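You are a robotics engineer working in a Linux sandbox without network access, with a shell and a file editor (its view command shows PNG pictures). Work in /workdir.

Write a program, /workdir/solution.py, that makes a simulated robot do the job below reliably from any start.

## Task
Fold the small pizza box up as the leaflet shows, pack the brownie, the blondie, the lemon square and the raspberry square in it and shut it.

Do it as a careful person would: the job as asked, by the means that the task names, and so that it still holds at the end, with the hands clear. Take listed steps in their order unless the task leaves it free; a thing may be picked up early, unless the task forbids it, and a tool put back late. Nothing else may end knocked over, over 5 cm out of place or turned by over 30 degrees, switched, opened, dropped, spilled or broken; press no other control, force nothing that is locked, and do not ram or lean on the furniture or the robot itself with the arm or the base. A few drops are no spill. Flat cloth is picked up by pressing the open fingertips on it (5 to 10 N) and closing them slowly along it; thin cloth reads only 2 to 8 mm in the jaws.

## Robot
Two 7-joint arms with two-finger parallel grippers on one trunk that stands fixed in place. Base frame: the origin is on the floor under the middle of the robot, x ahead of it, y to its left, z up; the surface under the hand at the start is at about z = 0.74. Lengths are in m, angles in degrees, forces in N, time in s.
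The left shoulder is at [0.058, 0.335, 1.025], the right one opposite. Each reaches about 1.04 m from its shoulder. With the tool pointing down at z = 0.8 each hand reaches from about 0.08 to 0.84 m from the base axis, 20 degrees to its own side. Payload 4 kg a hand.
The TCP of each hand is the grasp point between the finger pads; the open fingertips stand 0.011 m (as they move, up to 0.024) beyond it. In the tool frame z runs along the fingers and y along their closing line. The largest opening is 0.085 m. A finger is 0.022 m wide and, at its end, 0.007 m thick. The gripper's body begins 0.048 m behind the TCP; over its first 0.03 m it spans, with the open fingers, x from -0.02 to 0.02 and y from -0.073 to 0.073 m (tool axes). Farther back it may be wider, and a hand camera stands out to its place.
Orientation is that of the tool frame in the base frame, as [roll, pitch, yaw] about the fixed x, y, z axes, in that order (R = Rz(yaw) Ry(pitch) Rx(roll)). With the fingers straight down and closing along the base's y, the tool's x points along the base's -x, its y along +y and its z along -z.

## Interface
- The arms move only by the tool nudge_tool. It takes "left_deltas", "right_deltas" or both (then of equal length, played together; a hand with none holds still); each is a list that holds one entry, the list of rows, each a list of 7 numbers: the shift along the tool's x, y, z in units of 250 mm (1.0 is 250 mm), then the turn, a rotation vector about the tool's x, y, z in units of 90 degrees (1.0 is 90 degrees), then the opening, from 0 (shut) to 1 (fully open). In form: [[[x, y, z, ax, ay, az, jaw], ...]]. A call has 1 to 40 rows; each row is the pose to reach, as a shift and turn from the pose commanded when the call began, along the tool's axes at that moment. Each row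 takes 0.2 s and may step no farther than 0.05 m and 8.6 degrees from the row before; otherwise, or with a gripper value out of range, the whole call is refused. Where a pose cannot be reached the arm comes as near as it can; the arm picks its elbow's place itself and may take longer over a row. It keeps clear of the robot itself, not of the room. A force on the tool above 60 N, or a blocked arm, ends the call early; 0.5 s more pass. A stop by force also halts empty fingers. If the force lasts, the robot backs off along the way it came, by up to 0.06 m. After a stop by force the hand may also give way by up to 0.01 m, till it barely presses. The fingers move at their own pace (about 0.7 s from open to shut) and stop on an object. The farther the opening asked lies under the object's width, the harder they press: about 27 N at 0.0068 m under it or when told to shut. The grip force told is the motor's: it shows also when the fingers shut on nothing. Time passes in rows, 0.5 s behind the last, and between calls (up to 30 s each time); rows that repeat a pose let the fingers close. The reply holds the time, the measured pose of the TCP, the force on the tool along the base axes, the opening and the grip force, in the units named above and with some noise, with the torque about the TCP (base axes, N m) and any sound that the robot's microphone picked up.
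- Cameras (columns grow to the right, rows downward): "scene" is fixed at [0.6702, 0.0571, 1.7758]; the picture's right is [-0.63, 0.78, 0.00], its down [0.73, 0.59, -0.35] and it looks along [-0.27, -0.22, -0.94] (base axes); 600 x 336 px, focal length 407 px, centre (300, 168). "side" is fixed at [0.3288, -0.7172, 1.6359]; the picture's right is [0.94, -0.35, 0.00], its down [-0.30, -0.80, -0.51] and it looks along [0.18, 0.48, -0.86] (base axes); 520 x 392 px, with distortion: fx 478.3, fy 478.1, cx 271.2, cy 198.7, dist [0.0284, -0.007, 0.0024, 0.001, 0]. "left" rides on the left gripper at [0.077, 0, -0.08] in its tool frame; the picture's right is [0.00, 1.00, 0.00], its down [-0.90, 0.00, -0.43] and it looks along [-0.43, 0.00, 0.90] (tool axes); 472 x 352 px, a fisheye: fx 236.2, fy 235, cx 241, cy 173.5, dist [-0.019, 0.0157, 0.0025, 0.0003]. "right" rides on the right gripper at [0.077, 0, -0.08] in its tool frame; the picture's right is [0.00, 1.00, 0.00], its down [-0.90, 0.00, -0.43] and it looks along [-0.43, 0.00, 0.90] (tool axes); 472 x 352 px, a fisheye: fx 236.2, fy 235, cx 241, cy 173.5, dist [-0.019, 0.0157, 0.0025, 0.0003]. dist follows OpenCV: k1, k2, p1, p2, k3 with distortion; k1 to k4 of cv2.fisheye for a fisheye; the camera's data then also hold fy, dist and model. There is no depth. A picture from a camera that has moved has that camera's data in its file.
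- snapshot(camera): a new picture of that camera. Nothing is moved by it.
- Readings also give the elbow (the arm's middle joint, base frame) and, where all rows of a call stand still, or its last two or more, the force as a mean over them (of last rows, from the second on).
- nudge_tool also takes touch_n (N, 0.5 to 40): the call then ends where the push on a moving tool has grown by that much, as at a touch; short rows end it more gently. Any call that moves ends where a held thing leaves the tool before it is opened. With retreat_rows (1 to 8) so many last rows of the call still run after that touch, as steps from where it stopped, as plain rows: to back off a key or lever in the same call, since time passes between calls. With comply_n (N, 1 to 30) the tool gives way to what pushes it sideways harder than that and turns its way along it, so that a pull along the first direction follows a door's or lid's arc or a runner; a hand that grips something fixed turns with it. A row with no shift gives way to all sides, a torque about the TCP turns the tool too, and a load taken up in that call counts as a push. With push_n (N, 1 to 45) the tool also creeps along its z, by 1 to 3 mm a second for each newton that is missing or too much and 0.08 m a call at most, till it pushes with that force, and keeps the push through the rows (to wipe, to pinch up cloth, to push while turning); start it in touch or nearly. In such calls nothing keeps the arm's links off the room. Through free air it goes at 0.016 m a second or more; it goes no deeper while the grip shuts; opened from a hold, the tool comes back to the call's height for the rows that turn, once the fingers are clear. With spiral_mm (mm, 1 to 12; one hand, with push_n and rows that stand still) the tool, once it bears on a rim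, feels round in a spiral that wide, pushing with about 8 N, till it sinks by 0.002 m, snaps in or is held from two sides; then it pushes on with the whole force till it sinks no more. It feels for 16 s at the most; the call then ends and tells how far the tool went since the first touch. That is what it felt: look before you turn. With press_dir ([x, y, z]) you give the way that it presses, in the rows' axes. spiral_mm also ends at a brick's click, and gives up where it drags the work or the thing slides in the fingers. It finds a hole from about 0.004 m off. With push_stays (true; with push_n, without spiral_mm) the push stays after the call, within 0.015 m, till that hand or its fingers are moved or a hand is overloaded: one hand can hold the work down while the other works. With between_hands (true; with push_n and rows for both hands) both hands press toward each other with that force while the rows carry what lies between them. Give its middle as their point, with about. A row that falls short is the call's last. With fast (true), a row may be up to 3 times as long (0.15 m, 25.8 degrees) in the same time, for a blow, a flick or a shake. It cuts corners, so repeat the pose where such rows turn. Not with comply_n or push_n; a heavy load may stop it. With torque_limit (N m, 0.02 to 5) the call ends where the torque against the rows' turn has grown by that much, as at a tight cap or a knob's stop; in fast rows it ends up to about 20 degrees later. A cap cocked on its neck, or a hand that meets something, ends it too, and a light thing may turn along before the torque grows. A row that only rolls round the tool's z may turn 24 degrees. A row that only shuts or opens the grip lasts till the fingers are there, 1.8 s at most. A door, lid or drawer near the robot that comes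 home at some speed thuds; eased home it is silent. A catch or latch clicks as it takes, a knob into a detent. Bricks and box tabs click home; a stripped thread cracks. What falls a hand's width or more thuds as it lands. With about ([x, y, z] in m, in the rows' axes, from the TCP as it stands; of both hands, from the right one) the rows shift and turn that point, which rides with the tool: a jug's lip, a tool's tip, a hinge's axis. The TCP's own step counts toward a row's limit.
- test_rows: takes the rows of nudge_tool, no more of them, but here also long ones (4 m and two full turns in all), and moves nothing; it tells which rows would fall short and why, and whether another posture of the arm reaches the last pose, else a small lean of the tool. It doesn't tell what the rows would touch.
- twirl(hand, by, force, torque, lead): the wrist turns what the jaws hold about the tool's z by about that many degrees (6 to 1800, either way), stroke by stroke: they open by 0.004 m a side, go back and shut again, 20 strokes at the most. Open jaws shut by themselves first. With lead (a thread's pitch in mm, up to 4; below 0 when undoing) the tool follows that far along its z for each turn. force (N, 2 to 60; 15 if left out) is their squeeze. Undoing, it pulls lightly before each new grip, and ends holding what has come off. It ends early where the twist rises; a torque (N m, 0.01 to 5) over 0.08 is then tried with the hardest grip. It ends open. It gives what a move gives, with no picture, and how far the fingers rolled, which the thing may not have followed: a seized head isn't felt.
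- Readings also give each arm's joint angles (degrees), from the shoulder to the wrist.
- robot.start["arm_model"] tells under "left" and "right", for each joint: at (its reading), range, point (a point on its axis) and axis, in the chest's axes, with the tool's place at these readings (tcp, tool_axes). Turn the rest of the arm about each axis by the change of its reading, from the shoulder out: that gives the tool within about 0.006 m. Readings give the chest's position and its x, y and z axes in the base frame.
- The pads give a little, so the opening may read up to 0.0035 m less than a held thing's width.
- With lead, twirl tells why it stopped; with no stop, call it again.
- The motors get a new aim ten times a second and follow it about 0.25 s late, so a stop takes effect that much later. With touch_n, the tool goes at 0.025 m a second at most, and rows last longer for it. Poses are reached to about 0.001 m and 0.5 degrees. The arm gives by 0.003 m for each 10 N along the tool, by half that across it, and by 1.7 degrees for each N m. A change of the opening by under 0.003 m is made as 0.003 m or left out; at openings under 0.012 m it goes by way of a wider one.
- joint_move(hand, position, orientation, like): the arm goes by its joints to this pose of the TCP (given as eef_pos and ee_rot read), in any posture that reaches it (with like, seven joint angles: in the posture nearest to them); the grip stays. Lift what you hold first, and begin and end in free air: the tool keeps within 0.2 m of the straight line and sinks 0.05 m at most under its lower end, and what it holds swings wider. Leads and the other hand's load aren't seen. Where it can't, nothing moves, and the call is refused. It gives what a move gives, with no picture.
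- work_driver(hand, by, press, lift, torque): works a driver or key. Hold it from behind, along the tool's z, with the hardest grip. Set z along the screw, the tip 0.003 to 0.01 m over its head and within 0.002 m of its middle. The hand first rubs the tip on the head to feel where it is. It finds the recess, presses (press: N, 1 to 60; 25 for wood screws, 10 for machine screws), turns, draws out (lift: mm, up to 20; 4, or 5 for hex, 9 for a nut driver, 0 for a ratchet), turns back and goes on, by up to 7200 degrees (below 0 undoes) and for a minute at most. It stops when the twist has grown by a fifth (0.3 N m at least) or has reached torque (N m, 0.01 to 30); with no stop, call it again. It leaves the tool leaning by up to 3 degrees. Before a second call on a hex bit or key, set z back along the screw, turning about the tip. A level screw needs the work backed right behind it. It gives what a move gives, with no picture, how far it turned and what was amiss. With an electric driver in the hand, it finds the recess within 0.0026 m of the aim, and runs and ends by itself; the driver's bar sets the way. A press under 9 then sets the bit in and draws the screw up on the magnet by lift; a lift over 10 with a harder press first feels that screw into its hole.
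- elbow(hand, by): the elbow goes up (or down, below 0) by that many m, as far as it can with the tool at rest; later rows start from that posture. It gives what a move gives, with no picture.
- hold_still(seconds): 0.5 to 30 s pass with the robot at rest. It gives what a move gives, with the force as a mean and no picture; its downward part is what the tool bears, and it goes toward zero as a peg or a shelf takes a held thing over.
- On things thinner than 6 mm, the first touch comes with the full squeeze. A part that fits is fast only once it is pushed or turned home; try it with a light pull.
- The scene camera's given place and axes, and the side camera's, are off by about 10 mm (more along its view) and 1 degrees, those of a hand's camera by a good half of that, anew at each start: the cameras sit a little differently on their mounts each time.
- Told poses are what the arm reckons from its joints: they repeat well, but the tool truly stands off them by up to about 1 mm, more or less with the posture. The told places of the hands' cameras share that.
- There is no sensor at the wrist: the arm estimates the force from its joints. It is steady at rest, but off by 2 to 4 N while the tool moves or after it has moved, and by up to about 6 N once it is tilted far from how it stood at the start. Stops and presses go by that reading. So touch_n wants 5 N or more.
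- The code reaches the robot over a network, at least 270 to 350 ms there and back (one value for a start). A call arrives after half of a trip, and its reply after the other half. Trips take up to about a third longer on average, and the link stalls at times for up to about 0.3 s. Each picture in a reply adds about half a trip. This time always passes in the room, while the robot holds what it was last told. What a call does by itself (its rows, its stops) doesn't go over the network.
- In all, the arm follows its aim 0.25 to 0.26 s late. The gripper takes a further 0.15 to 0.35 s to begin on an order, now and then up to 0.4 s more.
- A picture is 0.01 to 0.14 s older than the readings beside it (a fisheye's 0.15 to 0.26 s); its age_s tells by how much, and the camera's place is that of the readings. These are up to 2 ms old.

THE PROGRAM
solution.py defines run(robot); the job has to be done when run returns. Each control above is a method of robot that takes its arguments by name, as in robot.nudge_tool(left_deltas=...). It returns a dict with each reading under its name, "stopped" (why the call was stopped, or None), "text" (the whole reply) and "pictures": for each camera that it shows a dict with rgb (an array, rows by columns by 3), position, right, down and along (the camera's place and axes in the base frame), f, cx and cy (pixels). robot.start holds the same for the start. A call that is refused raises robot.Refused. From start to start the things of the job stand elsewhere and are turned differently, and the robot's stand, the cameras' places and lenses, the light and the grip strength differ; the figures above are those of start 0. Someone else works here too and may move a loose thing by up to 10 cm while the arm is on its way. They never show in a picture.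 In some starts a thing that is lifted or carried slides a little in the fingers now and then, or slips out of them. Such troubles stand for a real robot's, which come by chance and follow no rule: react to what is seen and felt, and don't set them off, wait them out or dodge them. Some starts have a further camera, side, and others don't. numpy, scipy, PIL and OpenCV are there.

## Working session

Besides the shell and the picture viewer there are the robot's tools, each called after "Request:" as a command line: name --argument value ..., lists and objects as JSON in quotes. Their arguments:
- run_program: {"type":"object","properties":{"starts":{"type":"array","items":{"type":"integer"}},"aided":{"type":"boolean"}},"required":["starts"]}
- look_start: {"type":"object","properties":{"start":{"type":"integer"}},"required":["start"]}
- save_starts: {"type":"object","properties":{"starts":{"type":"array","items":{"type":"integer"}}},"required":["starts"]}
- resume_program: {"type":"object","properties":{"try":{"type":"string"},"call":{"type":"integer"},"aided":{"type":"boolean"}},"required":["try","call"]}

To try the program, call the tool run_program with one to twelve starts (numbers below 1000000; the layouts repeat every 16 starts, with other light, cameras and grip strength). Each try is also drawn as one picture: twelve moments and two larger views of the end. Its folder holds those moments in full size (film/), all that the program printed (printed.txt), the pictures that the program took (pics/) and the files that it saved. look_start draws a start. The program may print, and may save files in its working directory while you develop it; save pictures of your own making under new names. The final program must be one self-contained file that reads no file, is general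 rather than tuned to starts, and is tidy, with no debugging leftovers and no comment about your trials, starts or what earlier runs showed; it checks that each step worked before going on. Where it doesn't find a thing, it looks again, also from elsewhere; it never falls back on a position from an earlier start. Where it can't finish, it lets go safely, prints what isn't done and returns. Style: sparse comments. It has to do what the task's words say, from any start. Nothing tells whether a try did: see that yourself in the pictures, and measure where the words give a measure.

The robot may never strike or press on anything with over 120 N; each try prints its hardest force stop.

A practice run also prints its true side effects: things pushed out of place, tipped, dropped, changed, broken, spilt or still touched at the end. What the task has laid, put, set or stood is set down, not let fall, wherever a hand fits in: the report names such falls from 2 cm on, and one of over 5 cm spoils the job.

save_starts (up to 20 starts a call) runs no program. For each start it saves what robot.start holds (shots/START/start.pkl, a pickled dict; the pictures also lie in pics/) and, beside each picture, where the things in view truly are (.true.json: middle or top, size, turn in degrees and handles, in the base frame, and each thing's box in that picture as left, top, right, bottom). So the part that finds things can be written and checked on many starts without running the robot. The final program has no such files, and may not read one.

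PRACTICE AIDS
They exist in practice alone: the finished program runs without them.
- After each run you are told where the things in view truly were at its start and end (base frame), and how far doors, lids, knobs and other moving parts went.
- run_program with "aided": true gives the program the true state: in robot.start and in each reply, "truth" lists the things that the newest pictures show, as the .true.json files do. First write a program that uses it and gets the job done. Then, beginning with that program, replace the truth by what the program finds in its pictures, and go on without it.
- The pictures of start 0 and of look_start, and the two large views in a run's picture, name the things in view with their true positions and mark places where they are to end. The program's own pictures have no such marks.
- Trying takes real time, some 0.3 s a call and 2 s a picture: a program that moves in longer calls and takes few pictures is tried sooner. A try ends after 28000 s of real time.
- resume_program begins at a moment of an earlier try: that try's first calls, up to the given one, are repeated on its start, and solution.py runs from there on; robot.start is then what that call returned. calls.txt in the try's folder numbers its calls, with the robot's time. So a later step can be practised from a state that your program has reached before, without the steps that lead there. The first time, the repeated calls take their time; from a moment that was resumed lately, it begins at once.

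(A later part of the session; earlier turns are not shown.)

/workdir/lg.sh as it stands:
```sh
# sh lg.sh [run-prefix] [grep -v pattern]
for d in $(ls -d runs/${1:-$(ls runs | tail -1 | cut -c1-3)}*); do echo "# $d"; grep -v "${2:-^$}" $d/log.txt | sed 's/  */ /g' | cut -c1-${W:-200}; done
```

```bash
cd /workdir; cat src/a_model.py src/c_hands.py
```

```text
"""Fold a small pizza box from its flat blank, pack four cakes in it and shut it."""
import re
from collections import namedtuple
from contextlib import suppress
from functools import partial
from itertools import product

import cv2
import numpy as np
from scipy.ndimage import map_coordinates
from scipy.spatial.transform import Rotation

X, Y, Z = np.eye(3)
HANDS = ('left', 'right')
TABLE = 0.74

# Box frame: origin under the middle of the base, y toward the front wall, z up.
CARD = 0.003
SIDE, EAR, WALL, RISE, RIM = 0.0864, 0.088, 0.0915, 0.051, 0.0069
WING, FLAP = 0.0825, 0.3155
SIDE_LENGTH, INNER_LENGTH, WING_LENGTH, FLAP_LENGTH = 0.051, 0.048, 0.0424, 0.0433
CAKE, CAKE_HEIGHT, BOARD = 0.052, 0.024, 0.01
SIDES = {1: 'far side', -1: 'near side'}
WINGS = {1: 'far wing', -1: 'near wing'}
EARS = {(1, 1): 'far front ear', (1, -1): 'far back ear', (-1, 1): 'near front ear', (-1, -1): 'near back ear'}


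class Setback(Exception):
    """A step did not work out and has to be tried again."""


def cosd(a):
    return np.cos(np.radians(a))


def sind(a):
    return np.sin(np.radians(a))


def rot(axis, degrees):
    return Rotation.from_rotvec(np.asarray(axis, float) * np.radians(degrees)).as_matrix()


def wrap(angle, period=360):
    return (angle + period / 2) % period - period / 2


class Panel:
    """A piece of the blank, with points along its outline; it rises about its crease."""

    def __init__(self, parent, crease, out, corners):
        self.parent = parent
        self.crease = np.r_[crease, CARD / 2]
        self.axis = np.cross(np.r_[out, 0.0], Z)
        corners = np.c_[corners, np.full(len(corners), CARD / 2)]
        points, tangents, plain = [], [], []
        for a, b in zip(corners, np.roll(corners, -1, axis=0)):
            length = np.linalg.norm(b - a)
            count = max(1, round(length / 0.006))
            for k in range(count):
                points.append(a + (b - a) * k / count)
                tangents.append((b - a) / length)
                plain.append(k > 0)
        self.points, self.tangents, self.plain = np.array(points), np.array(tangents), np.array(plain)


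def make_panels():
    def band(y0, y1, half0, half1=None):
        half1 = half1 or half0
        return [(-half0, y0), (half0, y0), (half1, y1), (-half1, y1)]

    top, inner = WALL + RISE, WALL + RISE + RIM
    end = inner + INNER_LENGTH
    tabbed = [(0.083, inner), (0.0812, end), (0.066, end), (0.065, end + 0.0028), (0.031, end + 0.0028), (0.03, end)]
    panels = {
        'base': Panel(None, (0, 0), (0, 1), band(-WALL, WALL, SIDE)),
        'front wall': Panel('base', (0, WALL), (0, 1), band(WALL, top, SIDE)),
        'wall top': Panel('front wall', (0, top), (0, 1), band(top, inner, 0.083)),
        'inner wall': Panel('wall top', (0, inner), (0, 1), tabbed + [(-x, y) for x, y in tabbed[::-1]]),
        'back wall': Panel('base', (0, -WALL), (0, -1), band(-WALL, -top, SIDE)),
        'lid': Panel('back wall', (0, -top), (0, -1), band(-top, -FLAP, WING)),
        'flap': Panel('lid', (0, -FLAP), (0, -1), band(-FLAP, -FLAP - FLAP_LENGTH, 0.078, 0.0653))}
    for s in (1, -1):
        edge = SIDE + SIDE_LENGTH
        panels[SIDES[s]] = Panel('base', (s * SIDE, 0), (s, 0),
                                 [(s * SIDE, -EAR), (s * edge, -EAR), (s * edge, EAR), (s * SIDE, EAR)])
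        wing = [(WING, -0.1475), (0.1, -0.158), (0.1156, -0.1767), (0.1249, -0.199), (0.1249, -0.2928), (WING, -0.3095)]
        panels[WINGS[s]] = Panel('lid', (s * WING, 0), (s, 0), np.array(wing) * (s, 1))
        for t in (1, -1):
            ear = [(0.0885, EAR), (0.1355, EAR), (0.1355, 0.1303), (0.1242, 0.1473), (0.0885, 0.1473)]
            panels[EARS[s, t]] = Panel(SIDES[s], (0, t * EAR), (0, t), np.array(ear) * (s, t))
    return panels


PANELS = make_panels()


def arrange(state):
    """Turn and shift of every panel in the base frame, for the box's place and crease angles."""
    frames = {None: (rot(Z, state['yaw']), np.array([state['x'], state['y'], TABLE]))}
    for name, panel in PANELS.items():
        turn, shift = frames[panel.parent]
        if state.get(name):
            bend = rot(panel.axis, state[name])
            turn, shift = turn @ bend, shift + turn @ (panel.crease - bend @ panel.crease)
        frames[name] = turn, shift
    return frames


def outlines(state):
    """Outline points on both faces of all panels, and the outlines' directions."""
    frames = arrange(state)
    faces, tangents = [], []
    for name, panel in PANELS.items():
        turn, shift = frames[name]
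        middle = panel.points @ turn.T + shift
        faces.append([middle - turn[:, 2] * CARD / 2, middle + turn[:, 2] * CARD / 2])
        tangents.append(panel.tangents @ turn.T)
    return np.concatenate(faces, axis=1), np.concatenate(tangents)


OWNER = np.concatenate([[name] * len(panel.points) for name, panel in PANELS.items()])
PLAIN = np.concatenate([panel.plain for panel in PANELS.values()])
CUTS = np.cumsum([len(panel.points) for panel in PANELS.values()])[:-1]


Pose = namedtuple('Pose', 'position turn opening')


def fingertip(opening):
    """How far the fingers' ends stand beyond the TCP."""
    return np.sqrt(0.0575 ** 2 - (opening / 2 - 0.0057) ** 2) - 0.033


def pointing(heading, lean=(0, 0)):
    """Tool pointing down with its camera toward `heading`, the wrist leaning toward x and y by `lean`."""
    return rot((-lean[1], lean[0], 0), 1) @ rot(Z, heading) @ np.diag([1.0, -1.0, -1.0])


def tip_at(point, turn, opening=0.0, offset=(0, 0)):
    """Pose that brings a point in the plane of the fingers' ends (tool x, y) to `point`."""
    return Pose(np.asarray(point, float) - turn @ (*offset, fingertip(opening)), turn, opening)


def shifted(pose, shift):
    return pose._replace(position=pose.position + shift)


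class Arm:
    def __init__(self, start, hand):
        model = start['arm_model'][hand]
        self.at, self.points, self.axes = (np.array(model[k], float) for k in ('at', 'point', 'axis'))
        self.axes /= np.linalg.norm(self.axes, axis=1)[:, None]
        self.chest, self.tcp = np.array(start['chest position']), np.array(model['tcp'])
        self.turn = Rotation.from_matrix(np.array(model['tool_axes']).T).as_matrix()

    def forward(self, joints):
        """TCP, tool axes and the Jacobian (shift rows, then turn rows)."""
        turn, shift, points, axes = np.eye(3), self.chest, [], []
        for axis, point, angle in zip(self.axes, self.points, joints - self.at):
            points.append(turn @ point + shift)
            axes.append(turn @ axis)
            bend = rot(axis, angle)
            turn, shift = turn @ bend, shift + turn @ (point - bend @ point)
        tcp = turn @ self.tcp + shift
        return tcp, turn @ self.turn, np.vstack([np.cross(axes, tcp - points).T, np.transpose(axes)])

    def elbow_up(self, position, turn):
        """Joint angles for a pose, with the elbow up and the third joint near -25 degrees."""
        joints = np.array([0.0, 20, -25, 90, 0, 70, 0])
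        for i in range(60):
            tcp, axes, jacobian = self.forward(joints)
            error = np.r_[position - tcp, 0.3 * Rotation.from_matrix(turn @ axes.T).as_rotvec()]
            jacobian[3:] *= 0.3
            inverse = jacobian.T @ np.linalg.inv(jacobian @ jacobian.T + 1e-4 * np.eye(6))
            step = inverse @ error
            if i < 40:
                step += (np.eye(7) - inverse @ jacobian)[:, 2] * np.radians(-25 - joints[2]) * 0.3
            joints += np.degrees(step / max(1, np.abs(step).max() / 0.3))
        return joints


class Hands:
    """Plays paths of base-frame poses. `aim` is what a hand is to hold, `told` what the robot holds for it."""

    def __init__(self, robot):
        self.robot, self.reply = robot, robot.start
        self.arms = {hand: Arm(robot.start, hand) for hand in HANDS}
        self.aim = {hand: Pose(*self.measured(hand), 0.085) for hand in HANDS}
        self.told = dict(self.aim)
        self.clicks = 0

    def call(self, name, **arguments):
        try:
            reply = getattr(self.robot, name)(**arguments)
        except self.robot.Refused as reason:
            raise Setback(reason) from reason
        if 'left_eef_pos' in reply:
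            self.reply = reply
        self.clicks += sum(line.count('click') for line in reply['text'].splitlines() if 'heard' in line)
        return reply

    def wait(self, seconds):
        self.call('hold_still', seconds=seconds)

    def measured(self, hand):
        turn = Rotation.from_euler('xyz', self.reply[hand + '_ee_rot'], degrees=True).as_matrix()
        return np.array(self.reply[hand + '_eef_pos']), turn

    def settle(self, hand):
        """Takes the measured pose as the commanded one; only for a hand that bears no load."""
        self.aim[hand] = self.told[hand] = Pose(*self.measured(hand), self.aim[hand].opening)

    def give(self, hand):
        """Metres that the tool yields per newton, as a matrix."""
        _, axes, jacobian = self.arms[hand].forward(np.array(self.reply[hand + '_joint angles']))
        return 1.5e-4 * (np.eye(3) + np.outer(axes[:, 2], axes[:, 2])) + 1e-3 * jacobian[:3] @ jacobian[:3].T

    def load(self, hand):
        """Force on the tool, from how far it has yielded."""
        return np.linalg.solve(self.give(hand), self.measured(hand)[0] - self.aim[hand].position)

    def rows(self, paths, step, turn):
        """Cuts paths of equal length into rows that the robot accepts."""
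        rows = {hand: [] for hand in paths}
        for goals in zip(*paths.values()):
            legs = []
            for hand, goal in zip(paths, goals):
                last = (rows[hand] or [self.told[hand]])[-1]
                spin = Rotation.from_matrix(last.turn.T @ goal.turn).as_rotvec(degrees=True)
                legs.append((last, goal.position - last.position, spin, goal.opening))
            count = 1 + int(max(max(np.linalg.norm(shift) / step, np.linalg.norm(spin) / turn)
                                for _, shift, spin, _ in legs) - 1e-6)
            for hand, (last, shift, spin, opening) in zip(paths, legs):
                rows[hand] += [Pose(last.position + shift * k, last.turn @ rot(spin, k), opening)
                               for k in np.arange(1, count + 1) / count]
        return rows

    def deltas(self, hand, rows):
        position, turn, _ = self.told[hand]
        return [[np.r_[turn.T @ (row.position - position) / 0.25,
                       Rotation.from_matrix(turn.T @ row.turn).as_rotvec(degrees=True) / 90,
                       np.clip(row.opening / 0.085, 0, 1)].tolist() for row in rows]]

    def move(self, left=None, right=None, step=0.04, turn=8, rest=0, **options):
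        """Goes through the poses of both hands in step. Returns False if a touch ended the move."""
        paths = {hand: [path] if isinstance(path, Pose) else list(path) for hand, path in zip(HANDS, (left, right)) if path}
        length = max(map(len, paths.values())) + rest
        for _ in range(15):
            for hand in HANDS:
                if hand in paths or self.told[hand] is not self.aim[hand]:
                    path = paths.get(hand, [self.aim[hand]])
                    paths[hand] = path + path[-1:] * (length - len(path))
            rows = self.rows(paths, step, turn)
            count = min(next((i for i, row in enumerate(path) if np.trace(self.told[hand].turn.T @ row.turn) < -0.9),
                             len(path)) for hand, path in rows.items())
            count = min(count, 40)
            reply = self.call('nudge_tool', **options,
                              **{hand + '_deltas': self.deltas(hand, path[:count]) for hand, path in rows.items()})
            stop = re.search(r'stopped in row (\d+)', reply['text'])
            count = min(count, int(stop[1])) if stop else count
            for hand, path in rows.items():
                self.aim[hand] = self.told[hand] = path[count - 1]
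                paths[hand], length = path[count:], len(path) - count
            for hand in HANDS:
                if reply['stopped'] or hand + ' hand out of reach' in reply['text']:
                    self.told[hand] = Pose(*self.measured(hand), self.aim[hand].opening)
            if reply['stopped'] and 'left the tool' not in reply['text']:
                for hand in HANDS:
                    self.settle(hand)
                if 'touch_n' in options:
                    return False
                raise Setback('the arm was stopped')
            if not length:
                return True
        for hand in HANDS:
            self.settle(hand)
        raise Setback('the arm does not get on')

    def go(self, hand, path, **options):
        return self.move(**{hand: path}, **options)

    def route(self, hand, goal, height):
        """Up to `height` over the table, across, and down; the wrist turns the way its last joint allows."""
        start = self.aim[hand]
        first, last = (pose._replace(position=np.r_[pose.position[:2], max(pose.position[2], TABLE + height + 0.024)])
                       for pose in (start, goal))
        middle = -50 if hand == 'left' else 20
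        a, b = (middle + wrap(np.degrees(np.arctan2(pose.turn[1, 0], pose.turn[0, 0])) - middle)
                for pose in (start, goal))
        halfway = Pose((first.position + last.position) / 2, pointing((a + b) / 2), goal.opening)
        if abs(a - b) < 150:
            halfway = halfway._replace(turn=Rotation.from_matrix([start.turn, goal.turn]).mean().as_matrix())
        return [first, halfway, last, goal]

    def travel(self, left=None, right=None, height=0.11):
        goals = {hand: goal for hand, goal in zip(HANDS, (left, right)) if goal}
        self.move(**{hand: self.route(hand, goal, height) for hand, goal in goals.items()}, rest=1)
        for hand in goals:
            self.settle(hand)

    def ready(self):
        """Brings both arms, high over the table, into a posture from which all the work can be reached."""
        homes = {hand: Pose(np.array([0.40, 0.28 * s, TABLE + 0.36]), self.aim[hand].turn, 0.085)
                 for hand, s in zip(HANDS, (1, -1))}
        self.travel(**homes, height=0.33)
        for hand, heading in zip(HANDS, (90, -90)):
            position = homes[hand].position
            like = self.arms[hand].elbow_up(position, pointing(heading))
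            self.call('joint_move', hand=hand, position=position.tolist(), orientation=[180, 0, heading],
                      like=like.tolist())
            self.settle(hand)
```

```bash
cd /workdir; cat src/d_work.py
```

```text
PLACE = {'x': 0.01, 'y': 0.01, 'yaw': 3}
HOLD, DRAG = 32, 12  # newtons
MOST_GIVE = 0.031  # an arm that stays much farther behind its aim counts as blocked


def above(x, y, height, heading, opening=0.085):
    return Pose(np.array([x, y, TABLE + height]), pointing(heading), opening)


class Bench:
    """Knows where the box lies and how far it is folded, and keeps it in a place that both hands reach."""

    def __init__(self, robot):
        self.hands = Hands(robot)
        self.mounts = {hand: np.zeros(6) for hand in HANDS}
        self.state, self.fixed = {}, set()
        self.table = self.clearance = self.goal = None
        self.holder = self.held = self.contact = None

    def point(self, point):
        return rot(Z, self.state['yaw']) @ point + (self.state['x'], self.state['y'], TABLE)

    def inside(self, point):
        """A point of the base frame in the box frame."""
        return (point - self.point((0, 0, 0))) @ rot(Z, self.state['yaw'])

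    def pose(self, point, heading, lean=(0, 0), opening=0.0, offset=(0, 0)):
        """A fingertip pose given in the box frame."""
        return tip_at(self.point(point), rot(Z, self.state['yaw']) @ pointing(heading, lean), opening, offset)

    def resting(self, point, heading, lean=(0, 0)):
        """The shut fingers with their lowest corner at the height of `point`."""
        pose = self.pose(point, heading, lean)
        return shifted(pose, Z * (np.abs(pose.turn[2, :2]) @ (0.011, 0.007)))

    def pressed(self, hand, pose, force):
        """What to command for the hand to bear `force` (box frame) when it is stopped at `pose`."""
        give = self.hands.give(hand) @ rot(Z, self.state['yaw']) @ force
        return shifted(pose, -give / max(1, np.linalg.norm(give) / MOST_GIVE))

    def view(self, hand):
        return View(self.hands.call('snapshot', camera=hand)['pictures'][hand], hand, self.mounts[hand])

    def refit(self, views, spans=(14, 9, 5, 3, 3)):
        folded = {name: 10 if name in EARS.values() else 4 for name in PANELS
                  if self.state.get(name) and name not in self.fixed}
        state, share = fit(views, self.state, {**PLACE, **folded}, spans)
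        if share < 0.6:
            raise Setback('the box is not where it was')
        self.state = state

    def look(self, *hands):
        self.refit([self.view(hand) for hand in hands or HANDS])

    def measure(self, name, views, angles):
        """Finds a crease's angle from the silhouette; the one on record wins among equals."""
        on_record = self.state.get(name, 0)

        def score(angle):
            return sum(view.agreement({**self.state, name: angle}) for view in views) - abs(angle - on_record)

        self.state[name] = max(angles, key=score) or 0.1
        with suppress(Setback):
            self.refit(views)
        return self.state[name]

    def survey(self):
        """Finds the blank, calibrates both hand cameras on it and maps the free table."""
        hands = self.hands
        hands.ready()
        views = [self.view(hand) for hand in HANDS]
        hands.travel(right=above(0.42, -0.2, 0.36, -90))
        views.append(self.view('right'))
        self.state = search(views, {}, range(-180, 180, 4))
        x, y, _ = self.point((0, -0.08, 0))
        x, y = np.clip(x, 0.36, 0.56), np.clip(y, -0.35, 0)
        tour = [('right', above(x - 0.06, y, 0.18, 0)), ('right', above(0.42, y - 0.1, 0.36, 90)),
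                ('left', above(0.42, y + 0.1, 0.36, 90)), ('left', above(x - 0.06, y + 0.05, 0.18, 0)),
                ('left', above(x, y + 0.12, 0.2, -90))]
        for hand, pose in tour:
            hands.travel(**{'right': above(0.4, y - 0.3, 0.3, -90), hand: pose})
            views.append(self.view(hand))
        for mount in self.mounts.values():
            mount[:] = 0
        self.state, share = fit(views, self.state, PLACE, (20, 14, 10, 6, 4, 3, 3), HANDS)
        if share < 0.85:
            raise Setback('the flat box was not found')
        self.map_table(views)

    def map_table(self, views):
        small = np.ones((3, 3), np.uint8)
        bare = cv2.morphologyEx((seen_as(views, 'table') > 0.5).astype(np.uint8), cv2.MORPH_OPEN, small)
        blank = cv2.dilate(footprint(self.state), small)
        _, labels, sizes, _ = cv2.connectedComponentsWithStats(bare | cv2.dilate(blank, small))
        bare &= labels == 1 + sizes[1:, cv2.CC_STAT_AREA].argmax()
        self.table = cv2.fillConvexPoly(np.zeros_like(bare), cv2.convexHull(cv2.findNonZero(bare)), 1)
        free = cv2.morphologyEx(bare | blank, cv2.MORPH_CLOSE, small) & self.table
        taken = cv2.erode(self.table, small, iterations=3) & (1 - free)
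        self.clearance = cv2.distanceTransform(1 - taken, cv2.DIST_L2, 5) * CELL

        # The room that the flat blank and the fingers around it need.
        x, y = np.meshgrid(np.arange(-40, 41) * CELL, np.arange(-80, 81) * CELL, indexing='ij')
        room = (x > -0.158) & (x < 0.175) & (y > -0.385) & (y < 0.16) | (abs(x) < 0.095) & (y > 0) & (y < 0.24)
        blocked = cv2.filter2D(1.0 - free, -1, room.astype(float))
        reach = np.linalg.norm(GRID - self.hands.arms['left'].points[1, :2], axis=2)
        cost = 0.002 * blocked + np.abs(GRID[..., 0] - 0.45) + 1.5 * np.abs(reach - 0.635)
        cost[GRID[..., 1] > -0.05] = np.inf
        self.goal = np.r_[GRID.reshape(-1, 2)[cost.argmin()], 0]

    def park(self, *hands):
        self.holder = None if self.holder in hands else self.holder
        places = {'left': above(0.4, self.goal[1] + 0.33, 0.22, 45, 0.0),
                  'right': above(0.4, self.goal[1] - 0.33, 0.22, -45, 0.0)}
        self.hands.travel(**{hand: places[hand] for hand in hands})

    def withdraw(self):
        """Lets go and takes both hands straight up."""
        self.holder = None
        widths = {hand: self.hands.reply[hand + '_grip_width'] for hand in HANDS}
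        loose = {hand: Pose(*self.hands.measured(hand), min(width + 0.012, 0.085) * (width > 0.003))
                 for hand, width in widths.items()}
        self.hands.move(**loose, rest=3)
        self.hands.travel(**{hand: pose._replace(position=np.r_[pose.position[:2], max(pose.position[2], TABLE + 0.24)])
                             for hand, pose in loose.items()})

    def regroup(self, step):
        """Clears the hands and finds the box anew from above, with the panel that was being folded."""
        self.withdraw()
        self.park(*HANDS)
        views = []
        for y, heading in ((0.05, -90), (-0.2, -90)):
            self.hands.travel(right=above(min(self.goal[0], 0.45), self.goal[1] + y, 0.34, heading))
            views.append(self.view('right'))
        self.park('right')
        self.state = search(views, self.state, self.state['yaw'] + np.arange(-60, 61, 4))
        self.state = fit(views, self.state, PLACE, (16, 12, 8, 5, 3))[0]
        if step in (*SIDES.values(), *WINGS.values(), 'flap'):
            self.measure(step, views, range(0, 106, 3))
        self.refit(views)

    def drag_path(self, spots):
        """Places (x, y, yaw) that lead the box to its goal by the detour that keeps it clearest of things."""
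        start = np.array([self.state[k] for k in PLACE])
        goal = np.r_[self.goal[:2], start[2] - np.clip(wrap(start[2]), -50, 50)]
        rim = outlines({**self.state, 'x': 0, 'y': 0, 'yaw': 0})[0][0, ::3]
        on_table = cv2.distanceTransform(self.table, cv2.DIST_L2, 5) * CELL

        def nearness(field, points, path, margin):
            turned = (points[:, 0] + 1j * points[:, 1]) * np.exp(1j * np.radians(path[:, 2:]))
            column, row = cells(np.dstack([turned.real, turned.imag]) + path[:, None, :2]).T
            return np.maximum(margin - map_coordinates(field, [row, column], order=1), 0).max(axis=0).mean()

        def cost(path):
            length = np.linalg.norm(np.diff(path * (1, 1, 0.003), axis=0), axis=1).sum()
            return nearness(self.clearance, rim, path, 0.025) + nearness(on_table, spots, path, 0.05) + 0.02 * length

        detours = [(start + goal) / 2 + (dx, dy, (goal[2] - start[2]) * ahead)
                   for dx, dy, ahead in product(*[np.linspace(-0.08, 0.08, 9)] * 2, (-0.5, 0, 0.5))]
        return min((np.vstack([np.linspace(start, via, 8), np.linspace(via, goal, 8)[1:]]) for via in detours),
                   key=cost)

    def astray(self, slack):
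        off = np.array([self.state[k] for k in PLACE]) - self.goal
        return np.hypot(*off[:2]) > 0.012 * slack or abs(wrap(off[2])) > 3.5 * slack

    def slide(self):
        """Draws the box to its goal under a fingertip of each hand."""
        hands = self.hands
        for _ in range(4):
            if not self.astray(1):
                return
            self.park(*HANDS)
            spots = np.array(sorted([(0, 0.03, CARD), (0, -0.229, CARD)], key=lambda spot: -self.point(spot)[1]))
            midway = self.state['yaw'] - np.clip(wrap(self.state['yaw']), -50, 50) / 2
            grips = dict(zip(HANDS, zip(spots, (65 - midway, -65 - midway))))
            hands.travel(**{hand: self.pose(spot + Z * 0.04, heading) for hand, (spot, heading) in grips.items()})
            self.look()
            paths = {hand: [self.pose(spot + Z * z, heading) for z in (0.01, 0)] for hand, (spot, heading) in grips.items()}
            for place in self.drag_path(spots):
                self.state.update(zip(PLACE, place))
                for hand, (spot, heading) in grips.items():
                    paths[hand].append(self.pressed(hand, self.pose(spot, heading), Z * DRAG))
            for hand, (spot, heading) in grips.items():
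                path = paths[hand]
                way = path[-1].position - path[-8].position
                length = np.linalg.norm(way) + 1e-4
                lag = way / length * min(0.8 * length + 0.005, 0.025)
                path += [shifted(path[-1], lag)] + [shifted(self.pose(spot + Z * z, heading), lag) for z in (0.01, 0.09)]
            hands.move(**paths, step=0.012, rest=1)
            self.refit([self.view(hand) for hand in HANDS], (30, 20, 12, 8, 5, 3))
        if self.astray(2):
            raise Setback('the box could not be slid into place')

    def hold(self, hand, spot, heading, lean):
        """Pins the card to the table with shut fingers, unless they do so already."""
        if (self.holder, self.held) == (hand, (spot, heading, lean)):
            return
        if self.astray(2.5):
            self.slide()
        self.park(*HANDS)
        self.hands.travel(**{hand: self.resting((*spot, 0.03), heading, lean)})
        self.look()
        self.holder, self.held = hand, (spot, heading, lean)
        self.contact = self.resting((*spot, CARD), heading, lean)
        self.hands.go(hand, [shifted(self.contact, Z * 0.008), self.contact, self.bracing(0 * Z)], step=0.006)
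        if self.hands.load(hand)[2] < HOLD / 2:
            raise Setback('the hand does not hold the box')

    def bracing(self, push):
        """The holding hand's pose that takes half of the other hand's sideways `push` off the table's friction."""
        return self.pressed(self.holder, self.contact, Z * HOLD + push * (0.5, 0.5, 0))
```

```bash
cd /workdir; cat src/e_job.py; cat dev/x2.py; cat x2.sh; cat mk.py
```

```text
# How the idle hand holds the card down: hand, spot, heading, lean away from the working hand.
HOLD_FOR_NEAR_SIDE = 'right', (0.04, 0), -30, (12, -24)
HOLD_FOR_FAR_SIDE = 'left', (-0.035, 0), -180, (-4, 24)
HOLD_FOR_FRONT = 'right', (0, -0.048), 0, (0, -25)
HOLD_FOR_LID = 'left', (0, -0.222), -90, (0, 38)
HOLD_FOR_BACK = 'right', (0, -0.168), -90, (0, -15)
FINGER = 0.007
GRIPS = 0.055, 0.0512, 0.0478  # openings; closing in small steps leaves no dent
GRIP_HEIGHT, CARRY = 0.006, 0.07  # of the fingertips, over a cake's foot and over the table
SPOTS = [(0.035, -0.035), (-0.035, -0.035), (0.035, 0.031), (-0.035, 0.031)]


def arc(angle):
    return np.array([cosd(angle), sind(angle)])


def inner_wall_point(wall, curl, distance):
    """(y, z) on the inner wall's outer face; `curl` is the angle of both upper creases together."""
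    return ((WALL, CARD / 2) + RISE * arc(wall) + RIM * arc(wall + curl / 2) + distance * arc(wall + curl)
            + CARD / 2 * arc(wall + curl - 90))


class Job(Bench):
    def work(self, hand, path, pushes, **options):
        """Moves the working hand while the holding hand braces against its pushes."""
        self.hands.move(**{hand: path, self.holder: [self.bracing(push) for push in pushes]}, **options)

    def press_edge(self, hand, edge, push):
        """Slides the finger along the table against an edge, and corrects the box's place by where it stops."""
        out = rot(Z, self.state['yaw']) @ push / np.linalg.norm(push)
        clear = shifted(edge, out * 0.006)
        self.hands.go(hand, shifted(clear, Z * 0.005))
        self.work(hand, [self.pressed(hand, clear, Z * 7), self.pressed(hand, edge, push + Z * 7)], [0 * Z, -push],
                  step=0.004)
        error = (self.hands.measured(hand)[0] - edge.position) @ out
        if abs(error) > 0.007:
            raise Setback('the finger missed the edge')
        self.state.update(x=self.state['x'] + error * out[0], y=self.state['y'] + error * out[1])
        self.work(hand, [self.pressed(hand, shifted(edge, out * error), push + Z * 4)], [-push], step=0.004)

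    def fold(self, name, hand, crease, out, length, heading, lean, over, grip):
        """Raises a panel by friction on its edge, then bends it on to `over` and waits for the crease to set."""
        hands, out = self.hands, np.r_[out, 0.0]

        def at(r, z):
            return self.resting(np.r_[crease, z] + out * (r + FINGER), heading, lean)

        def rising(angle):
            share = np.interp(angle, (32, 80), (1, 0)) * flat
            force = grip * share * (out * (1 + sind(angle) / 4) + Z * sind(angle) / 3)
            return self.pressed(hand, at(*arc(angle) * (length - 0.009 * (1 - share))), force), -force

        def bending(angle):
            radius = length - 0.012 + 0.014 * (name in WINGS.values()) * np.interp(angle, (125, 165), (0, 1))
            r, z = arc(angle) * (radius, min(radius, length)) + CARD / 2 * (arc(angle - 90) + (0, 1))
            return self.pose(np.r_[crease, z] + out * (r + FINGER), heading, lean)

        start = self.state.get(name, 0)
        flat = start < 30
        r, z = arc(0 if flat else start) * length + (0.006, 0 if flat else -0.012)
        hands.travel(**{hand: at(r, max(z, 0) + 0.025)})
        self.look()
        if flat:
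            self.press_edge(hand, at(length, 0), out * grip)
            self.work(hand, *zip(*map(rising, range(4, 33, 4))), step=0.004)
            if hands.load(hand) @ rot(Z, self.state['yaw']) @ out < 4:
                raise Setback(f'the finger slipped off the {name}')
        else:
            hands.go(hand, at(r, z), step=0.01)
        self.work(hand, *zip(*map(rising, np.linspace(min(max(start, 40), 90), 90, 6))), step=0.006)
        self.state[name] = 85
        if self.measure(name, [self.view(hand) for hand in HANDS], range(0, 106, 5)) < 55:
            raise Setback(f'the {name} fell back')
        hands.go(hand, [bending(angle) for angle in np.linspace(95, over, 10)], step=0.008)
        hands.wait(9)
        hands.go(hand, [bending(angle) for angle in np.linspace(over, 70, 7)] + [at(length * 0.45, 0.07)], step=0.015)

    def side(self, s, attempt):
        hand, heading = ('left', 90) if s < 0 else ('right', -90)
        self.hold(*(HOLD_FOR_NEAR_SIDE if s < 0 else HOLD_FOR_FAR_SIDE))
        self.fold(SIDES[s], hand, (s * SIDE, 0), (s, 0), SIDE_LENGTH, heading, (0, 0), 174, 20 + 3 * attempt)
        self.state.update({SIDES[s]: 90, EARS[s, 1]: -45, EARS[s, -1]: -45})
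        self.hands.travel(**{hand: self.pose((s * 0.02, -s * 0.05, 0.1), heading)}, height=0.07)
        if self.measure(SIDES[s], [self.view(hand)], range(0, 116, 3)) < 80:
            raise Setback(f'the {SIDES[s]} is not up')

    def ear(self, s, t, attempt):
        """An ear digs into the flat wall under it if its side leans in, so the side is eased out and the push kept low."""
        hands = self.hands
        hand, heading = ('left', 90) if t > 0 else ('right', -90)
        self.hold(*(HOLD_FOR_FRONT if t > 0 else HOLD_FOR_FAR_SIDE))

        def finger(point):
            cramped = max(0, 0.32 - self.point(point)[0]) if hand == 'right' else 0
            return self.pose(point, heading, (185 * cramped, 0))

        def at(angle, z=0.015):
            along, behind = np.array([[-sind(angle), cosd(angle), 0], [cosd(angle), sind(angle), 0]]) * (s, t, 0)
            return finger((s * SIDE, t * EAR, z) + along * np.interp(angle, (45, 120), (0.049, 0.036))
                          + behind * (CARD / 2 + np.abs(behind) @ (0.01, 0.011, 0)))

        if self.state[SIDES[s]] > 85:
            inside = [finger((s * (SIDE - gap), t * 0.064, z)) for gap, z in [(0.032, 0.07), (0.032, 0.036), (0, 0.036)]]
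            hands.travel(**{hand: inside[0]}, height=0.07)
            hands.go(hand, inside[1:] + inside[1::-1], step=0.012)
            self.state[SIDES[s]] = 83
        hands.travel(**{hand: at(-70, 0.07)}, height=0.07)
        self.look()
        hands.go(hand, [at(-70), at(-45)], step=0.012)
        if not hands.go(hand, [at(angle) for angle in range(-30, 61, 15)], step=0.012, touch_n=12):
            raise Setback(f'the {EARS[s, t]} jammed')
        hands.go(hand, [at(angle, 0.015 + (angle - 60) / 13000) for angle in np.linspace(75, 152, 7)], step=0.012)
        hands.wait(9)
        hands.go(hand, [at(angle, 0.022) for angle in np.linspace(152, 70, 6)] + [at(70, 0.08)], step=0.015, rest=1)
        self.state[EARS[s, t]] = 90
        if self.measure(EARS[s, t], [self.view(hand)], [*range(-60, 11, 5), 90]) < 45:
            raise Setback(f'the {EARS[s, t]} is not in')

    def square_sides(self):
        """Nudges the sides upright, which lowers the ears so that the wall's top can come down on them."""
        for s in SIDES:
            def at(gap, z=0.036):
                return self.pose((s * (SIDE + CARD / 2 + FINGER + gap), 0.05, z), 90)

            self.hands.travel(left=at(0.018, 0.07), height=0.1)
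            self.hands.move(left=[at(0.018), at(-0.006), at(0.01)], step=0.005)
            self.state[SIDES[s]] = 91

    def curl_front(self, attempt):
        """Lifts the front's edge, stands the front wall up and curls the inner wall over the ears."""
        hands, edge = self.hands, WALL + RISE + RIM + INNER_LENGTH

        def at(y, z):
            return self.pose((0, y + FINGER, z), -180)

        hands.travel(left=at(edge + 0.006, 0.025))
        self.look()
        push = Y * (19 + 3 * attempt)
        self.press_edge('left', at(edge, 0), push)
        path = [self.pressed('left', at(*(0.146, 0) + arc(angle) * (edge - 0.146)), push @ Y * np.r_[0, arc(min(angle, 40))])
                for angle in range(8, 57, 8)]
        self.work('left', path, [-push], step=0.003, rest=15)
        if hands.load('left')[1] < 3:
            raise Setback('the finger slipped off the front edge')
        self.work('left', [at(edge - 0.005, 0.03), at(edge + 0.006, 0.015), at(edge + 0.005, 0.002)], [0 * Y], step=0.012)
        stages = [(0, 16, 1), (6, 28, 4), (15, 42, 4), (35, 52, 4), (60, 55, 3), (90, 55, 2), (93, 80, 0), (93, 100, 0),
                  (93, 115, 0), (93, 130, 0)]
        self.work('left', [at(*inner_wall_point(wall, curl, 0.036) - (deeper / 1000, 0)) for wall, curl, deeper in stages],
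                  [-push, -push / 2, 0 * Y], step=0.005)
        hands.wait(8)
        back = [at(*inner_wall_point(wall, curl, 0.036)) for wall, curl in [(90, 100), (80, 75), (55, 60)]]
        hands.move(left=back + [at(0.15, 0.1)], step=0.012)
        self.state.update({'front wall': 47, 'wall top': 17, 'inner wall': 61})

    def lock_front(self):
        """Pinches the inner wall against the front wall and presses on their top till the tabs click home."""
        hands = self.hands

        def jaws(outer, inner):
            gap = np.subtract(inner, outer)
            turn = pointing(-180, (0, np.degrees(np.arctan2(gap[1], -gap[0])))) @ rot(Y, -24)
            return tip_at(self.point((-0.015, *np.add(outer, inner) / 2)), rot(Z, self.state['yaw']) @ turn, np.hypot(*gap))

        def wide(wall):
            outer = (WALL, CARD / 2) + 0.04 * arc(wall) + CARD / 2 * arc(wall - 90)
            return outer, outer + 0.084 * arc(130)

        def pinch(opening):
            return jaws((EAR + 0.005, 0.014), (EAR - 0.005, 0.014))._replace(opening=opening)

        def back_out(reason):
            hands.move(left=(approach + raising + closing)[::-1], step=0.008, turn=5)
            self.state.update({'front wall': 52, 'wall top': 25, 'inner wall': 75})
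            raise Setback(reason)

        raising = [jaws(*wide(wall)) for wall in (35, 45, 60, 75, 90)]
        approach = [shifted(raising[0], (0, 0.03, 0.06)), shifted(raising[0], (0, 0.025, 0.015))]
        stages = [((WALL - 0.0005, z), inner_wall_point(92, curl, distance)) for curl, z, distance in
                  [(60, 0.04, 0.033), (100, 0.037, 0.033), (120, 0.03, 0.034), (130, 0.026, 0.035), (140, 0.022, 0.036),
                   (155, 0.017, 0.037), (168, 0.015, 0.037), (180, 0.014, 0.037)]]
        closing = [jaws(*points) for points in
                   [*np.linspace(wide(90), stages[0], 7)[1:], np.mean(stages[:2], axis=0), *stages[1:]]]
        hands.travel(left=approach[0])
        self.look()
        hands.move(left=[approach[1], raising[0]])
        hands.move(left=raising, step=0.008)
        clicks = hands.clicks
        for pose in closing:  # the jaws go first: if they lag, the inner finger slides off the wall's end
            hands.move(left=[hands.aim['left']._replace(opening=pose.opening), pose], step=0.004, turn=3)
            if hands.reply['left_grip_width'] > pose.opening + 0.014:
                back_out('the inner wall jammed between the jaws')
        for _ in range(5):
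            hands.move(left=pinch(0), rest=12)
            gap = hands.reply['left_grip_width']
            hands.move(left=pinch(gap + 0.002), rest=4)
            if gap < 0.0135:
                break
        self.holder = None
        top = self.pose((0.06, 0.087, 0.056), -90)
        hands.travel(right=shifted(top, Z * 0.02), height=0.08)
        hands.move(right=top, step=0.004)
        for force in (38, 42, 46, 50, 52, 52, 52, 52):
            hands.move(right=self.pressed('right', top, Z * force), step=0.004)
            hands.move(left=pinch(0), rest=4)
            hands.move(left=pinch(0.0075), rest=4)
            hands.move(left=self.pressed('left', shifted(pinch(0.0075), -Z * 0.004), Z * 28), step=0.003, rest=2)
            hands.move(left=[pinch(0.0075), pinch(0.0105)], rest=4)
            if hands.clicks > clicks:
                break
        hands.move(right=[top, shifted(top, Z * 0.04)], step=0.012)
        self.park('right')
        if hands.clicks == clicks:
            back_out('the tabs did not click')
        hands.move(left=pinch(0.04), rest=3)
        hands.travel(left=self.pose((0, 0.08, 0.14), -90, opening=0.04))

    def front(self, attempt):
        self.hold(*HOLD_FOR_FRONT)
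        if self.state.get('front wall', 0) < 30:
            self.curl_front(attempt)
        self.square_sides()
        self.lock_front()
        locked = ['front wall', 'wall top', 'inner wall', EARS[1, 1], EARS[-1, 1], *SIDES.values()]
        self.state.update(dict.fromkeys(locked, 90))
        if self.measure('front wall', [self.view('left')], range(30, 91, 3)) < 78:
            raise Setback('the front wall is not locked')
        self.state.update(dict.fromkeys(locked, 90))
        self.fixed.update(locked)

    def around_holder(self):
        self.hands.travel(right=self.pose((0, -0.37, 0.12), -90, (0, -18)))

    def wing(self, s, attempt):
        self.hold(*HOLD_FOR_LID)
        self.fold(WINGS[s], 'right', (s * WING, -0.226), (s, 0), WING_LENGTH, -90, (0, -21), 168, 21 + 2 * attempt)
        self.around_holder()
        self.state[WINGS[s]] = 101
        if self.measure(WINGS[s], [self.view(hand) for hand in HANDS], range(0, 131, 3)) < 94:
            raise Setback(f'the {WINGS[s]} is not up')

    def flap(self, attempt):
        """The flap is left springy, so that it catches behind the front wall."""
        self.hold(*HOLD_FOR_LID)
        self.fold('flap', 'right', (0, -FLAP), (0, -1), FLAP_LENGTH, 0, (0, 0), 112, 20 + 3 * attempt)
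        self.hands.travel(right=self.pose((0, -0.37, 0.12), -90))
        self.state['flap'] = 65
        if self.measure('flap', [self.view(hand) for hand in HANDS], range(0, 121, 3)) < 50:
            raise Setback('the flap is not up')

    def back_wall(self, attempt):
        """Bends the back wall's crease by tipping the tray up while the lid is held, and lays the tray down again."""
        hands, lean = self.hands, 35
        self.hold(*HOLD_FOR_BACK)

        def at(angle, preload):
            normal, tangent, width = arc(angle), arc(angle + 90), arc(180 - lean)
            along = 0.031 - 0.011 * (width @ tangent) if width @ normal < 0 else 0.009 + 0.011 * (width @ tangent)
            y, z = (-WALL, CARD / 2) + normal * (0.1845 - preload + 0.011 * abs(width @ normal)) + tangent * along
            return self.pose((0, y, z), -90, (0, lean))

        preload = 0.008 + 0.003 * attempt
        hands.travel(left=at(0, -0.015), height=0.09)
        self.look()
        self.work('left', [at(0, preload)], [-12 * Y], step=0.005)
        self.work('left', [at(angle, preload - angle / 30000) for angle in range(5, 91, 5)],
                  [-12 * Y * cosd(angle) for angle in range(5, 91, 5)], step=0.02)
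        hands.wait(9)
        lowering = [at(angle, 0.005) for angle in range(80, -1, -10)] + [at(0, 0), at(0, -0.01)]
        rising = [self.pose((0, *(-WALL, 0.005) + 0.0765 * arc(180 - angle)), -90, (0, 0.4 * angle - 15))
                  for angle in range(0, 71, 14)]
        hands.move(left=lowering, right=[hands.aim['right']] * 6 + rising, step=0.048)
        self.holder = None
        hands.travel(left=self.pose((0, 0.05, 0.14), -90), right=self.pose((0, -0.3, 0.22), -90), height=0.2)
        self.state.update({'back wall': 20, 'lid': -3})
        if self.measure('back wall', [self.view(hand) for hand in HANDS], range(0, 61, 2)) < 6:
            raise Setback('the back wall was not bent')

    def cakes_near(self, middle, reach):
        """Cakes in the left hand's view, each at the height of what it lies on: box, bare table or board."""
        view, cakes = self.view('left'), []
        ring = np.c_[0.042 * arc(np.arange(0, 360, 15)).T, np.full(24, -CAKE_HEIGHT)]

        def ground(place):
            x, y, _ = self.inside(place)
            if abs(x) < SIDE and abs(y) < WALL:
                return CARD
            return 0 if view.sample(view.table, view.project(place + ring), 0).mean() > 0.55 else BOARD

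        for cake in find_cakes(view, middle, reach, TABLE + BOARD + CAKE_HEIGHT):
            height = ground(cake.place)
            if height == BOARD:
                cakes.append(cake)
            else:
                cakes += find_cakes(view, cake.place[:2], 0.055, TABLE + height + CAKE_HEIGHT)[:1]
        return [cake for cake in cakes if self.table[tuple(np.round(cells(cake.place)[::-1]).astype(int))]]

    def spot_of(self, cake, slack=0.013):
        return next((spot for spot in SPOTS if np.abs(self.inside(cake.place)[:2] - spot).max() < slack), None)

    def look_in_box(self):
        """The spots that are still free, and the cakes that lie in the box beside their spots."""
        self.hands.travel(left=self.pose((0, 0.05, 0.14), -90, opening=0.06))
        view = self.view('left')
        self.refit([view])
        cakes = find_cakes(view, self.point((0, 0, 0))[:2], 0.115, TABLE + CARD + CAKE_HEIGHT)
        cakes = [cake for cake in cakes if np.abs(self.inside(cake.place)[:2]).max() < 0.07]
        taken = [self.spot_of(cake) for cake in cakes]
        return [spot for spot in SPOTS if spot not in taken], [cake for cake in cakes if not self.spot_of(cake)]

    def loose_cakes(self):
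        """Looks over the table, from further places if need be, for cakes that are not yet packed."""
        for x, y in ((0.48, 0.24), (0.48, 0.05), (0.4, 0.4), (0.45, -0.15), (0.35, 0.1), (0.56, 0.3)):
            self.hands.travel(left=above(x, y, 0.28, -90), height=0.2)
            cakes = [cake for cake in self.cakes_near((x + 0.03, y), 0.27) if not self.spot_of(cake)]
            if cakes:
                return cakes
        raise Setback('no cake was found')

    def room(self, cake, heading, cakes):
        """How free the places of both fingers beside a cake are of other cakes and of the box's walls."""
        gaps = [0.02]
        for side in (-0.04, 0.04):
            finger = cake.place + rot(Z, heading) @ Y * side
            gaps.append(abs((np.abs(self.inside(finger)[:2]) - (SIDE, EAR)).max()) - 0.008)
            gaps += [np.abs((finger - other.place) @ rot(Z, other.yaw))[:2].max() - CAKE / 2 - 0.008
                     for other in cakes if other is not cake]
        return min(gaps)

    def pick(self, cakes):
        """Takes the cake with the most room around it, looking again from close by till it lies still."""
        hands, choices = self.hands, cakes
        for _ in range(5):
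            cake, heading = max(((cake, cake.yaw + quarter) for cake in choices for quarter in (-90, 0)),
                                key=lambda choice: self.room(*choice, cakes) - abs(choice[1] + 90) * 2e-5)
            if np.linalg.norm((hands.aim['left'].position - cake.place)[:2]) < 0.008 and choices is not cakes:
                break
            hands.travel(left=tip_at(np.r_[cake.place[:2], TABLE + CARRY], pointing(heading), 0.066), height=CARRY)
            cakes = self.cakes_near(cake.place[:2], 0.15)
            choices = sorted((other for other in cakes if not self.spot_of(other, 0.007)),
                             key=lambda other: np.linalg.norm(other.place - cake.place))[:1]
            if not choices:
                raise Setback('the cake is gone')
        grip = tip_at(cake.place + Z * (GRIP_HEIGHT - CAKE_HEIGHT), pointing(heading), 0.066)
        hands.move(left=tip_at(np.r_[cake.place[:2], TABLE + CARRY], pointing(heading), 0.066))
        if not hands.move(left=[shifted(grip, Z * 0.025), grip], step=0.01, touch_n=6):
            raise Setback('a finger met something beside the cake')
        for opening in GRIPS:
            hands.move(left=grip._replace(opening=opening), rest=4)
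        if not self.holds_cake():
            raise Setback('the cake was not gripped')
        return hands.aim['left']

    def holds_cake(self):
        for _ in range(4):
            if self.hands.reply['left_gripper_force'] > 0.45:
                return True
            self.hands.wait(0.5)
        return False

    def carry(self, goal):
        """Takes the cake to above `goal`, low over the table and higher only near the box."""
        start, path = self.hands.aim['left'], []
        spin = Rotation.from_matrix(start.turn.T @ goal.turn).as_rotvec(degrees=True)
        for share in np.linspace(0, 1, 2 + int(np.linalg.norm(goal.position - start.position) / 0.025)):
            place = start.position + (goal.position - start.position) * share
            x, y, _ = self.inside(place)
            height = CARRY if abs(x) < 0.15 and y < 0.15 else CARRY - 0.022
            path.append(tip_at(np.r_[place[:2], TABLE + height], start.turn @ rot(spin, share), start.opening))
        self.hands.move(left=path, step=0.03, rest=1)

    def set_down(self, pose):
        self.hands.move(left=shifted(pose, Z * 0.012), step=0.02)
        self.hands.move(left=pose, step=0.004)
        self.hands.move(left=pose._replace(opening=0.058), rest=3)

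    def pack(self, count, attempt):
        self.park('right')
        free, astray = self.look_in_box()
        if len(SPOTS) - len(free) >= count:
            return
        grip = self.pick(astray or self.loose_cakes())
        goal = self.pose((*free[0], CARD + GRIP_HEIGHT), -90, opening=grip.opening)
        self.carry(goal)
        if not self.holds_cake():
            raise Setback('the cake slipped out of the fingers')
        view = self.view('left')
        view.hide(self.hands.aim['left'].position + list(product((-0.04, 0.04), (-0.034, 0.034), (-0.034, 0.01))))
        if fit([view], self.state, {'x': 0.002, 'y': 0.002}, (6, 6))[1] < 0.6:
            self.carry(grip)
            self.set_down(grip)
            raise Setback('the box is not where it was')
        self.set_down(goal)
        if len(SPOTS) - len(self.look_in_box()[0]) < count:
            raise Setback('the cake is not in its place')

    def shut(self, attempt):
        """The right hand swings back wall and lid over, then spans them while the left tucks the flap in."""
        hands = self.hands

        def on_lid(wall, slope, distance):
            return (-WALL, CARD / 2) + RISE * arc(180 - wall) + distance * arc(180 - slope) + CARD / 2 * arc(270 - slope)

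        def at(y, z, lean=-30, opening=0.0):
            return self.pose((0, y, z), 0, (0, lean), opening, (0, -opening / 2 - FINGER))

        def span(gape, slack=-0.001):
            y, z = on_lid(90, 180 - gape, 0.072)
            return at(y, z, -gape - 10, (y + WALL + CARD / 2 + slack) / cosd(gape + 10) - FINGER)

        def tuck(y, z, lean=20):
            return self.pose((0, y, z), -90, (0, lean), offset=(0.011, 0))

        hands.travel(left=tuck(0.11, 0.07, 35), right=at(-0.36, 0.05), height=0.15)
        self.look()
        hands.move(left=tuck(0.096, 0.03, 35), right=at(-0.36, 0.025), step=0.02)
        hands.move(right=[at(-0.295, 0.025)] + [at(*on_lid(angle, angle, 0.16)) for angle in range(15, 91, 15)]
                   + [at(*on_lid(90, 110, 0.155))], step=0.025)
        hands.move(left=[tuck(0.11, 0.05, 30), tuck(0.14, 0.09)])
        stages = [(120, 0.13, 0.02), (130, 0.11, 0.05), (140, 0.09, 0.082), (150, 0.075, 0.082), (160, 0.072, 0.082)]
        hands.move(right=[at(*on_lid(90, slope, distance), -30, opening) for slope, distance, opening in stages], step=0.015)
        hands.move(right=span(17), step=0.005, rest=3)
        hands.move(left=[tuck(0.112, 0.088), tuck(0.097, 0.082), tuck(0.085, 0.074), tuck(0.066, 0.07)], step=0.005)
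        for gape, y, z in [(14, 0.067, 0.064), (11, 0.07, 0.062), (8, 0.074, 0.062)]:
            hands.move(left=tuck(y, z), right=span(gape), step=0.004)
        hands.move(left=[tuck(0.11, 0.07), tuck(0.12, 0.1)], step=0.01)
        hands.move(right=[span(gape) for gape in (4, 0, -4)], step=0.004)
        top = self.resting((0, 0.065, RISE + CARD), -90, (0, 20))
        hands.move(left=[shifted(top, Z * 0.04), top, self.pressed('left', top, Z * 10)], step=0.008)
        hands.wait(10)
        hands.move(right=[span(0, 0.008), span(12, 0.008)], step=0.004, rest=2)
        hands.move(left=[top, shifted(top, Z * 0.03)], step=0.004)
        self.state.update({'back wall': 90, 'lid': 90, 'flap': 90})
        hands.travel(left=self.pose((0, 0.2, 0.1), 90), right=self.pose((0, -0.15, 0.1), -90))
        hands.wait(10)
        if self.measure('lid', [self.view(hand) for hand in HANDS], range(0, 95, 2)) < 84:
            raise Setback('the lid is not shut')

    def steps(self):
        return ([('find the box', lambda attempt: self.survey()), ('slide it into place', lambda attempt: self.slide())]
                + [(SIDES[s], partial(self.side, s)) for s in (-1, 1)]
                + [(EARS[s, t], partial(self.ear, s, t)) for s, t in ((1, -1), (-1, -1), (-1, 1), (1, 1))]
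                + [('front wall', self.front)]
                + [(WINGS[s], partial(self.wing, s)) for s in (1, -1)]
                + [('flap', self.flap), ('back wall', self.back_wall)]
                + [(f'cake {count}', partial(self.pack, count)) for count in (1, 2, 3, 4)]
                + [('shut the lid', self.shut)])


def succeeds(job, name, step):
    for attempt in range(4):
        try:
            if attempt and job.goal is not None:
                job.regroup(name)
            step(attempt)
            return True
        except Setback as reason:
            print(f'{name}: {reason}')
    return False


def run(robot):
    job = Job(robot)
    steps = job.steps()
    while steps and succeeds(job, *steps[0]):
        steps.pop(0)
    with suppress(Setback):
        job.withdraw()
    print('Not done: ' + ', '.join(name for name, _ in steps) if steps else 'The box is folded, packed and shut.')

def _trial(self, s, lean, ramp_max, grip, top, heading=-90, y=-0.226, up=1/3):
    hands, out, crease, length = self.hands, np.array([s,0,0.]), (s*WING, y), WING_LENGTH
    def at(r, z, a=0):
        return self.resting(np.r_[crease, z] + out * (r + FINGER), heading, (0,np.interp(a,(0,12),(lean[1],ramp_max))))
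    def rising(angle):
        force = grip * (out * (1 + sind(angle) / 4) + Z * sind(angle) * up)
        return self.pressed('right', at(*arc(angle) * length, angle), force), -force
    _L.append(f'--- s={s} lean={lean} ramp={ramp_max} grip={grip}')
    hands.travel(right=at(length+.006, 0.025), height=.06 if _T.get('last')==s else .13); _T['last']=s
    self.press_edge('right', at(length, 0), out * grip)
    def fold():
        for a in range(3,top+1,3):
            self.work('right', *zip(rising(a)), step=0.004)
            _L.append(f"      a={a} nw={_T.get(WINGS[s],0):.1f} low={1.5+42.4*sind(_T[WINGS[s]])-1.5*cosd(_T[WINGS[s]]):.1f} x={_T['x']:.3f} load={hands.load('right').round(1)}")
            if hands.load('right')@out<4: break
        self.work('right', [at(length+.006, 0.02)], [0*Z], step=0.01)
    fold()
def _exp(self, attempt):
    self.hold(*HOLD_FOR_LID)
    for v in VARIANTS:
        _trial(self,*v)
Job.steps=lambda self:[('exp',partial(_exp,self))]
VARIANTS=[(-1,(0,-9),-24,21,30)]
sh lg.sh $1 | sed 's/^\[[0-9]*\] [0-9]*s//' | awk '/^ a=/{print l, $0; l=""; next} {if(l)print l; l=$0}' | cut -c1-170
# python3 mk.py [last] [tries] [try first]  -> dev solution.py
import sys,pickle,glob,subprocess,os
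a=sys.argv[1:]+[None]*4
last=int(a[0] or 99); tries=int(a[1] or 3); first=0; res=''
if a[2]:
    d=(glob.glob(f'runs/{a[2]}') or sorted(glob.glob(f'runs/{a[2]}*')))[-1]; first=int(a[3]); n,res=pickle.load(open(d+'/ck.pkl','rb'))[first]; print('resume',d[5:],'call',n)
src=''.join(open(f).read() for f in sorted(glob.glob('src/*.py')))
open('full.py','w').write(src)
open('solution.py','w').write(src+f'\n\nFIRST,LAST,TRIES={first},{last},{tries}\nRESUME={res!r}\nSTEPS=[{os.environ.get("STEPS","")}]\n'+open('dev/harness.py').read()+(open(os.environ['EXTRA']).read() if 'EXTRA' in os.environ else ''))
subprocess.run([sys.executable,'-c','import solution'])
```

```bash
cd /workdir; sed -i 's/^VARIANTS=.*/VARIANTS=[(-1,(0,0),0,21,36)]/' dev/x2.py; EXTRA=dev/x2.py python3 mk.py 17 1 055_start1 10
```

```text
resume 055_start1 call 122
```

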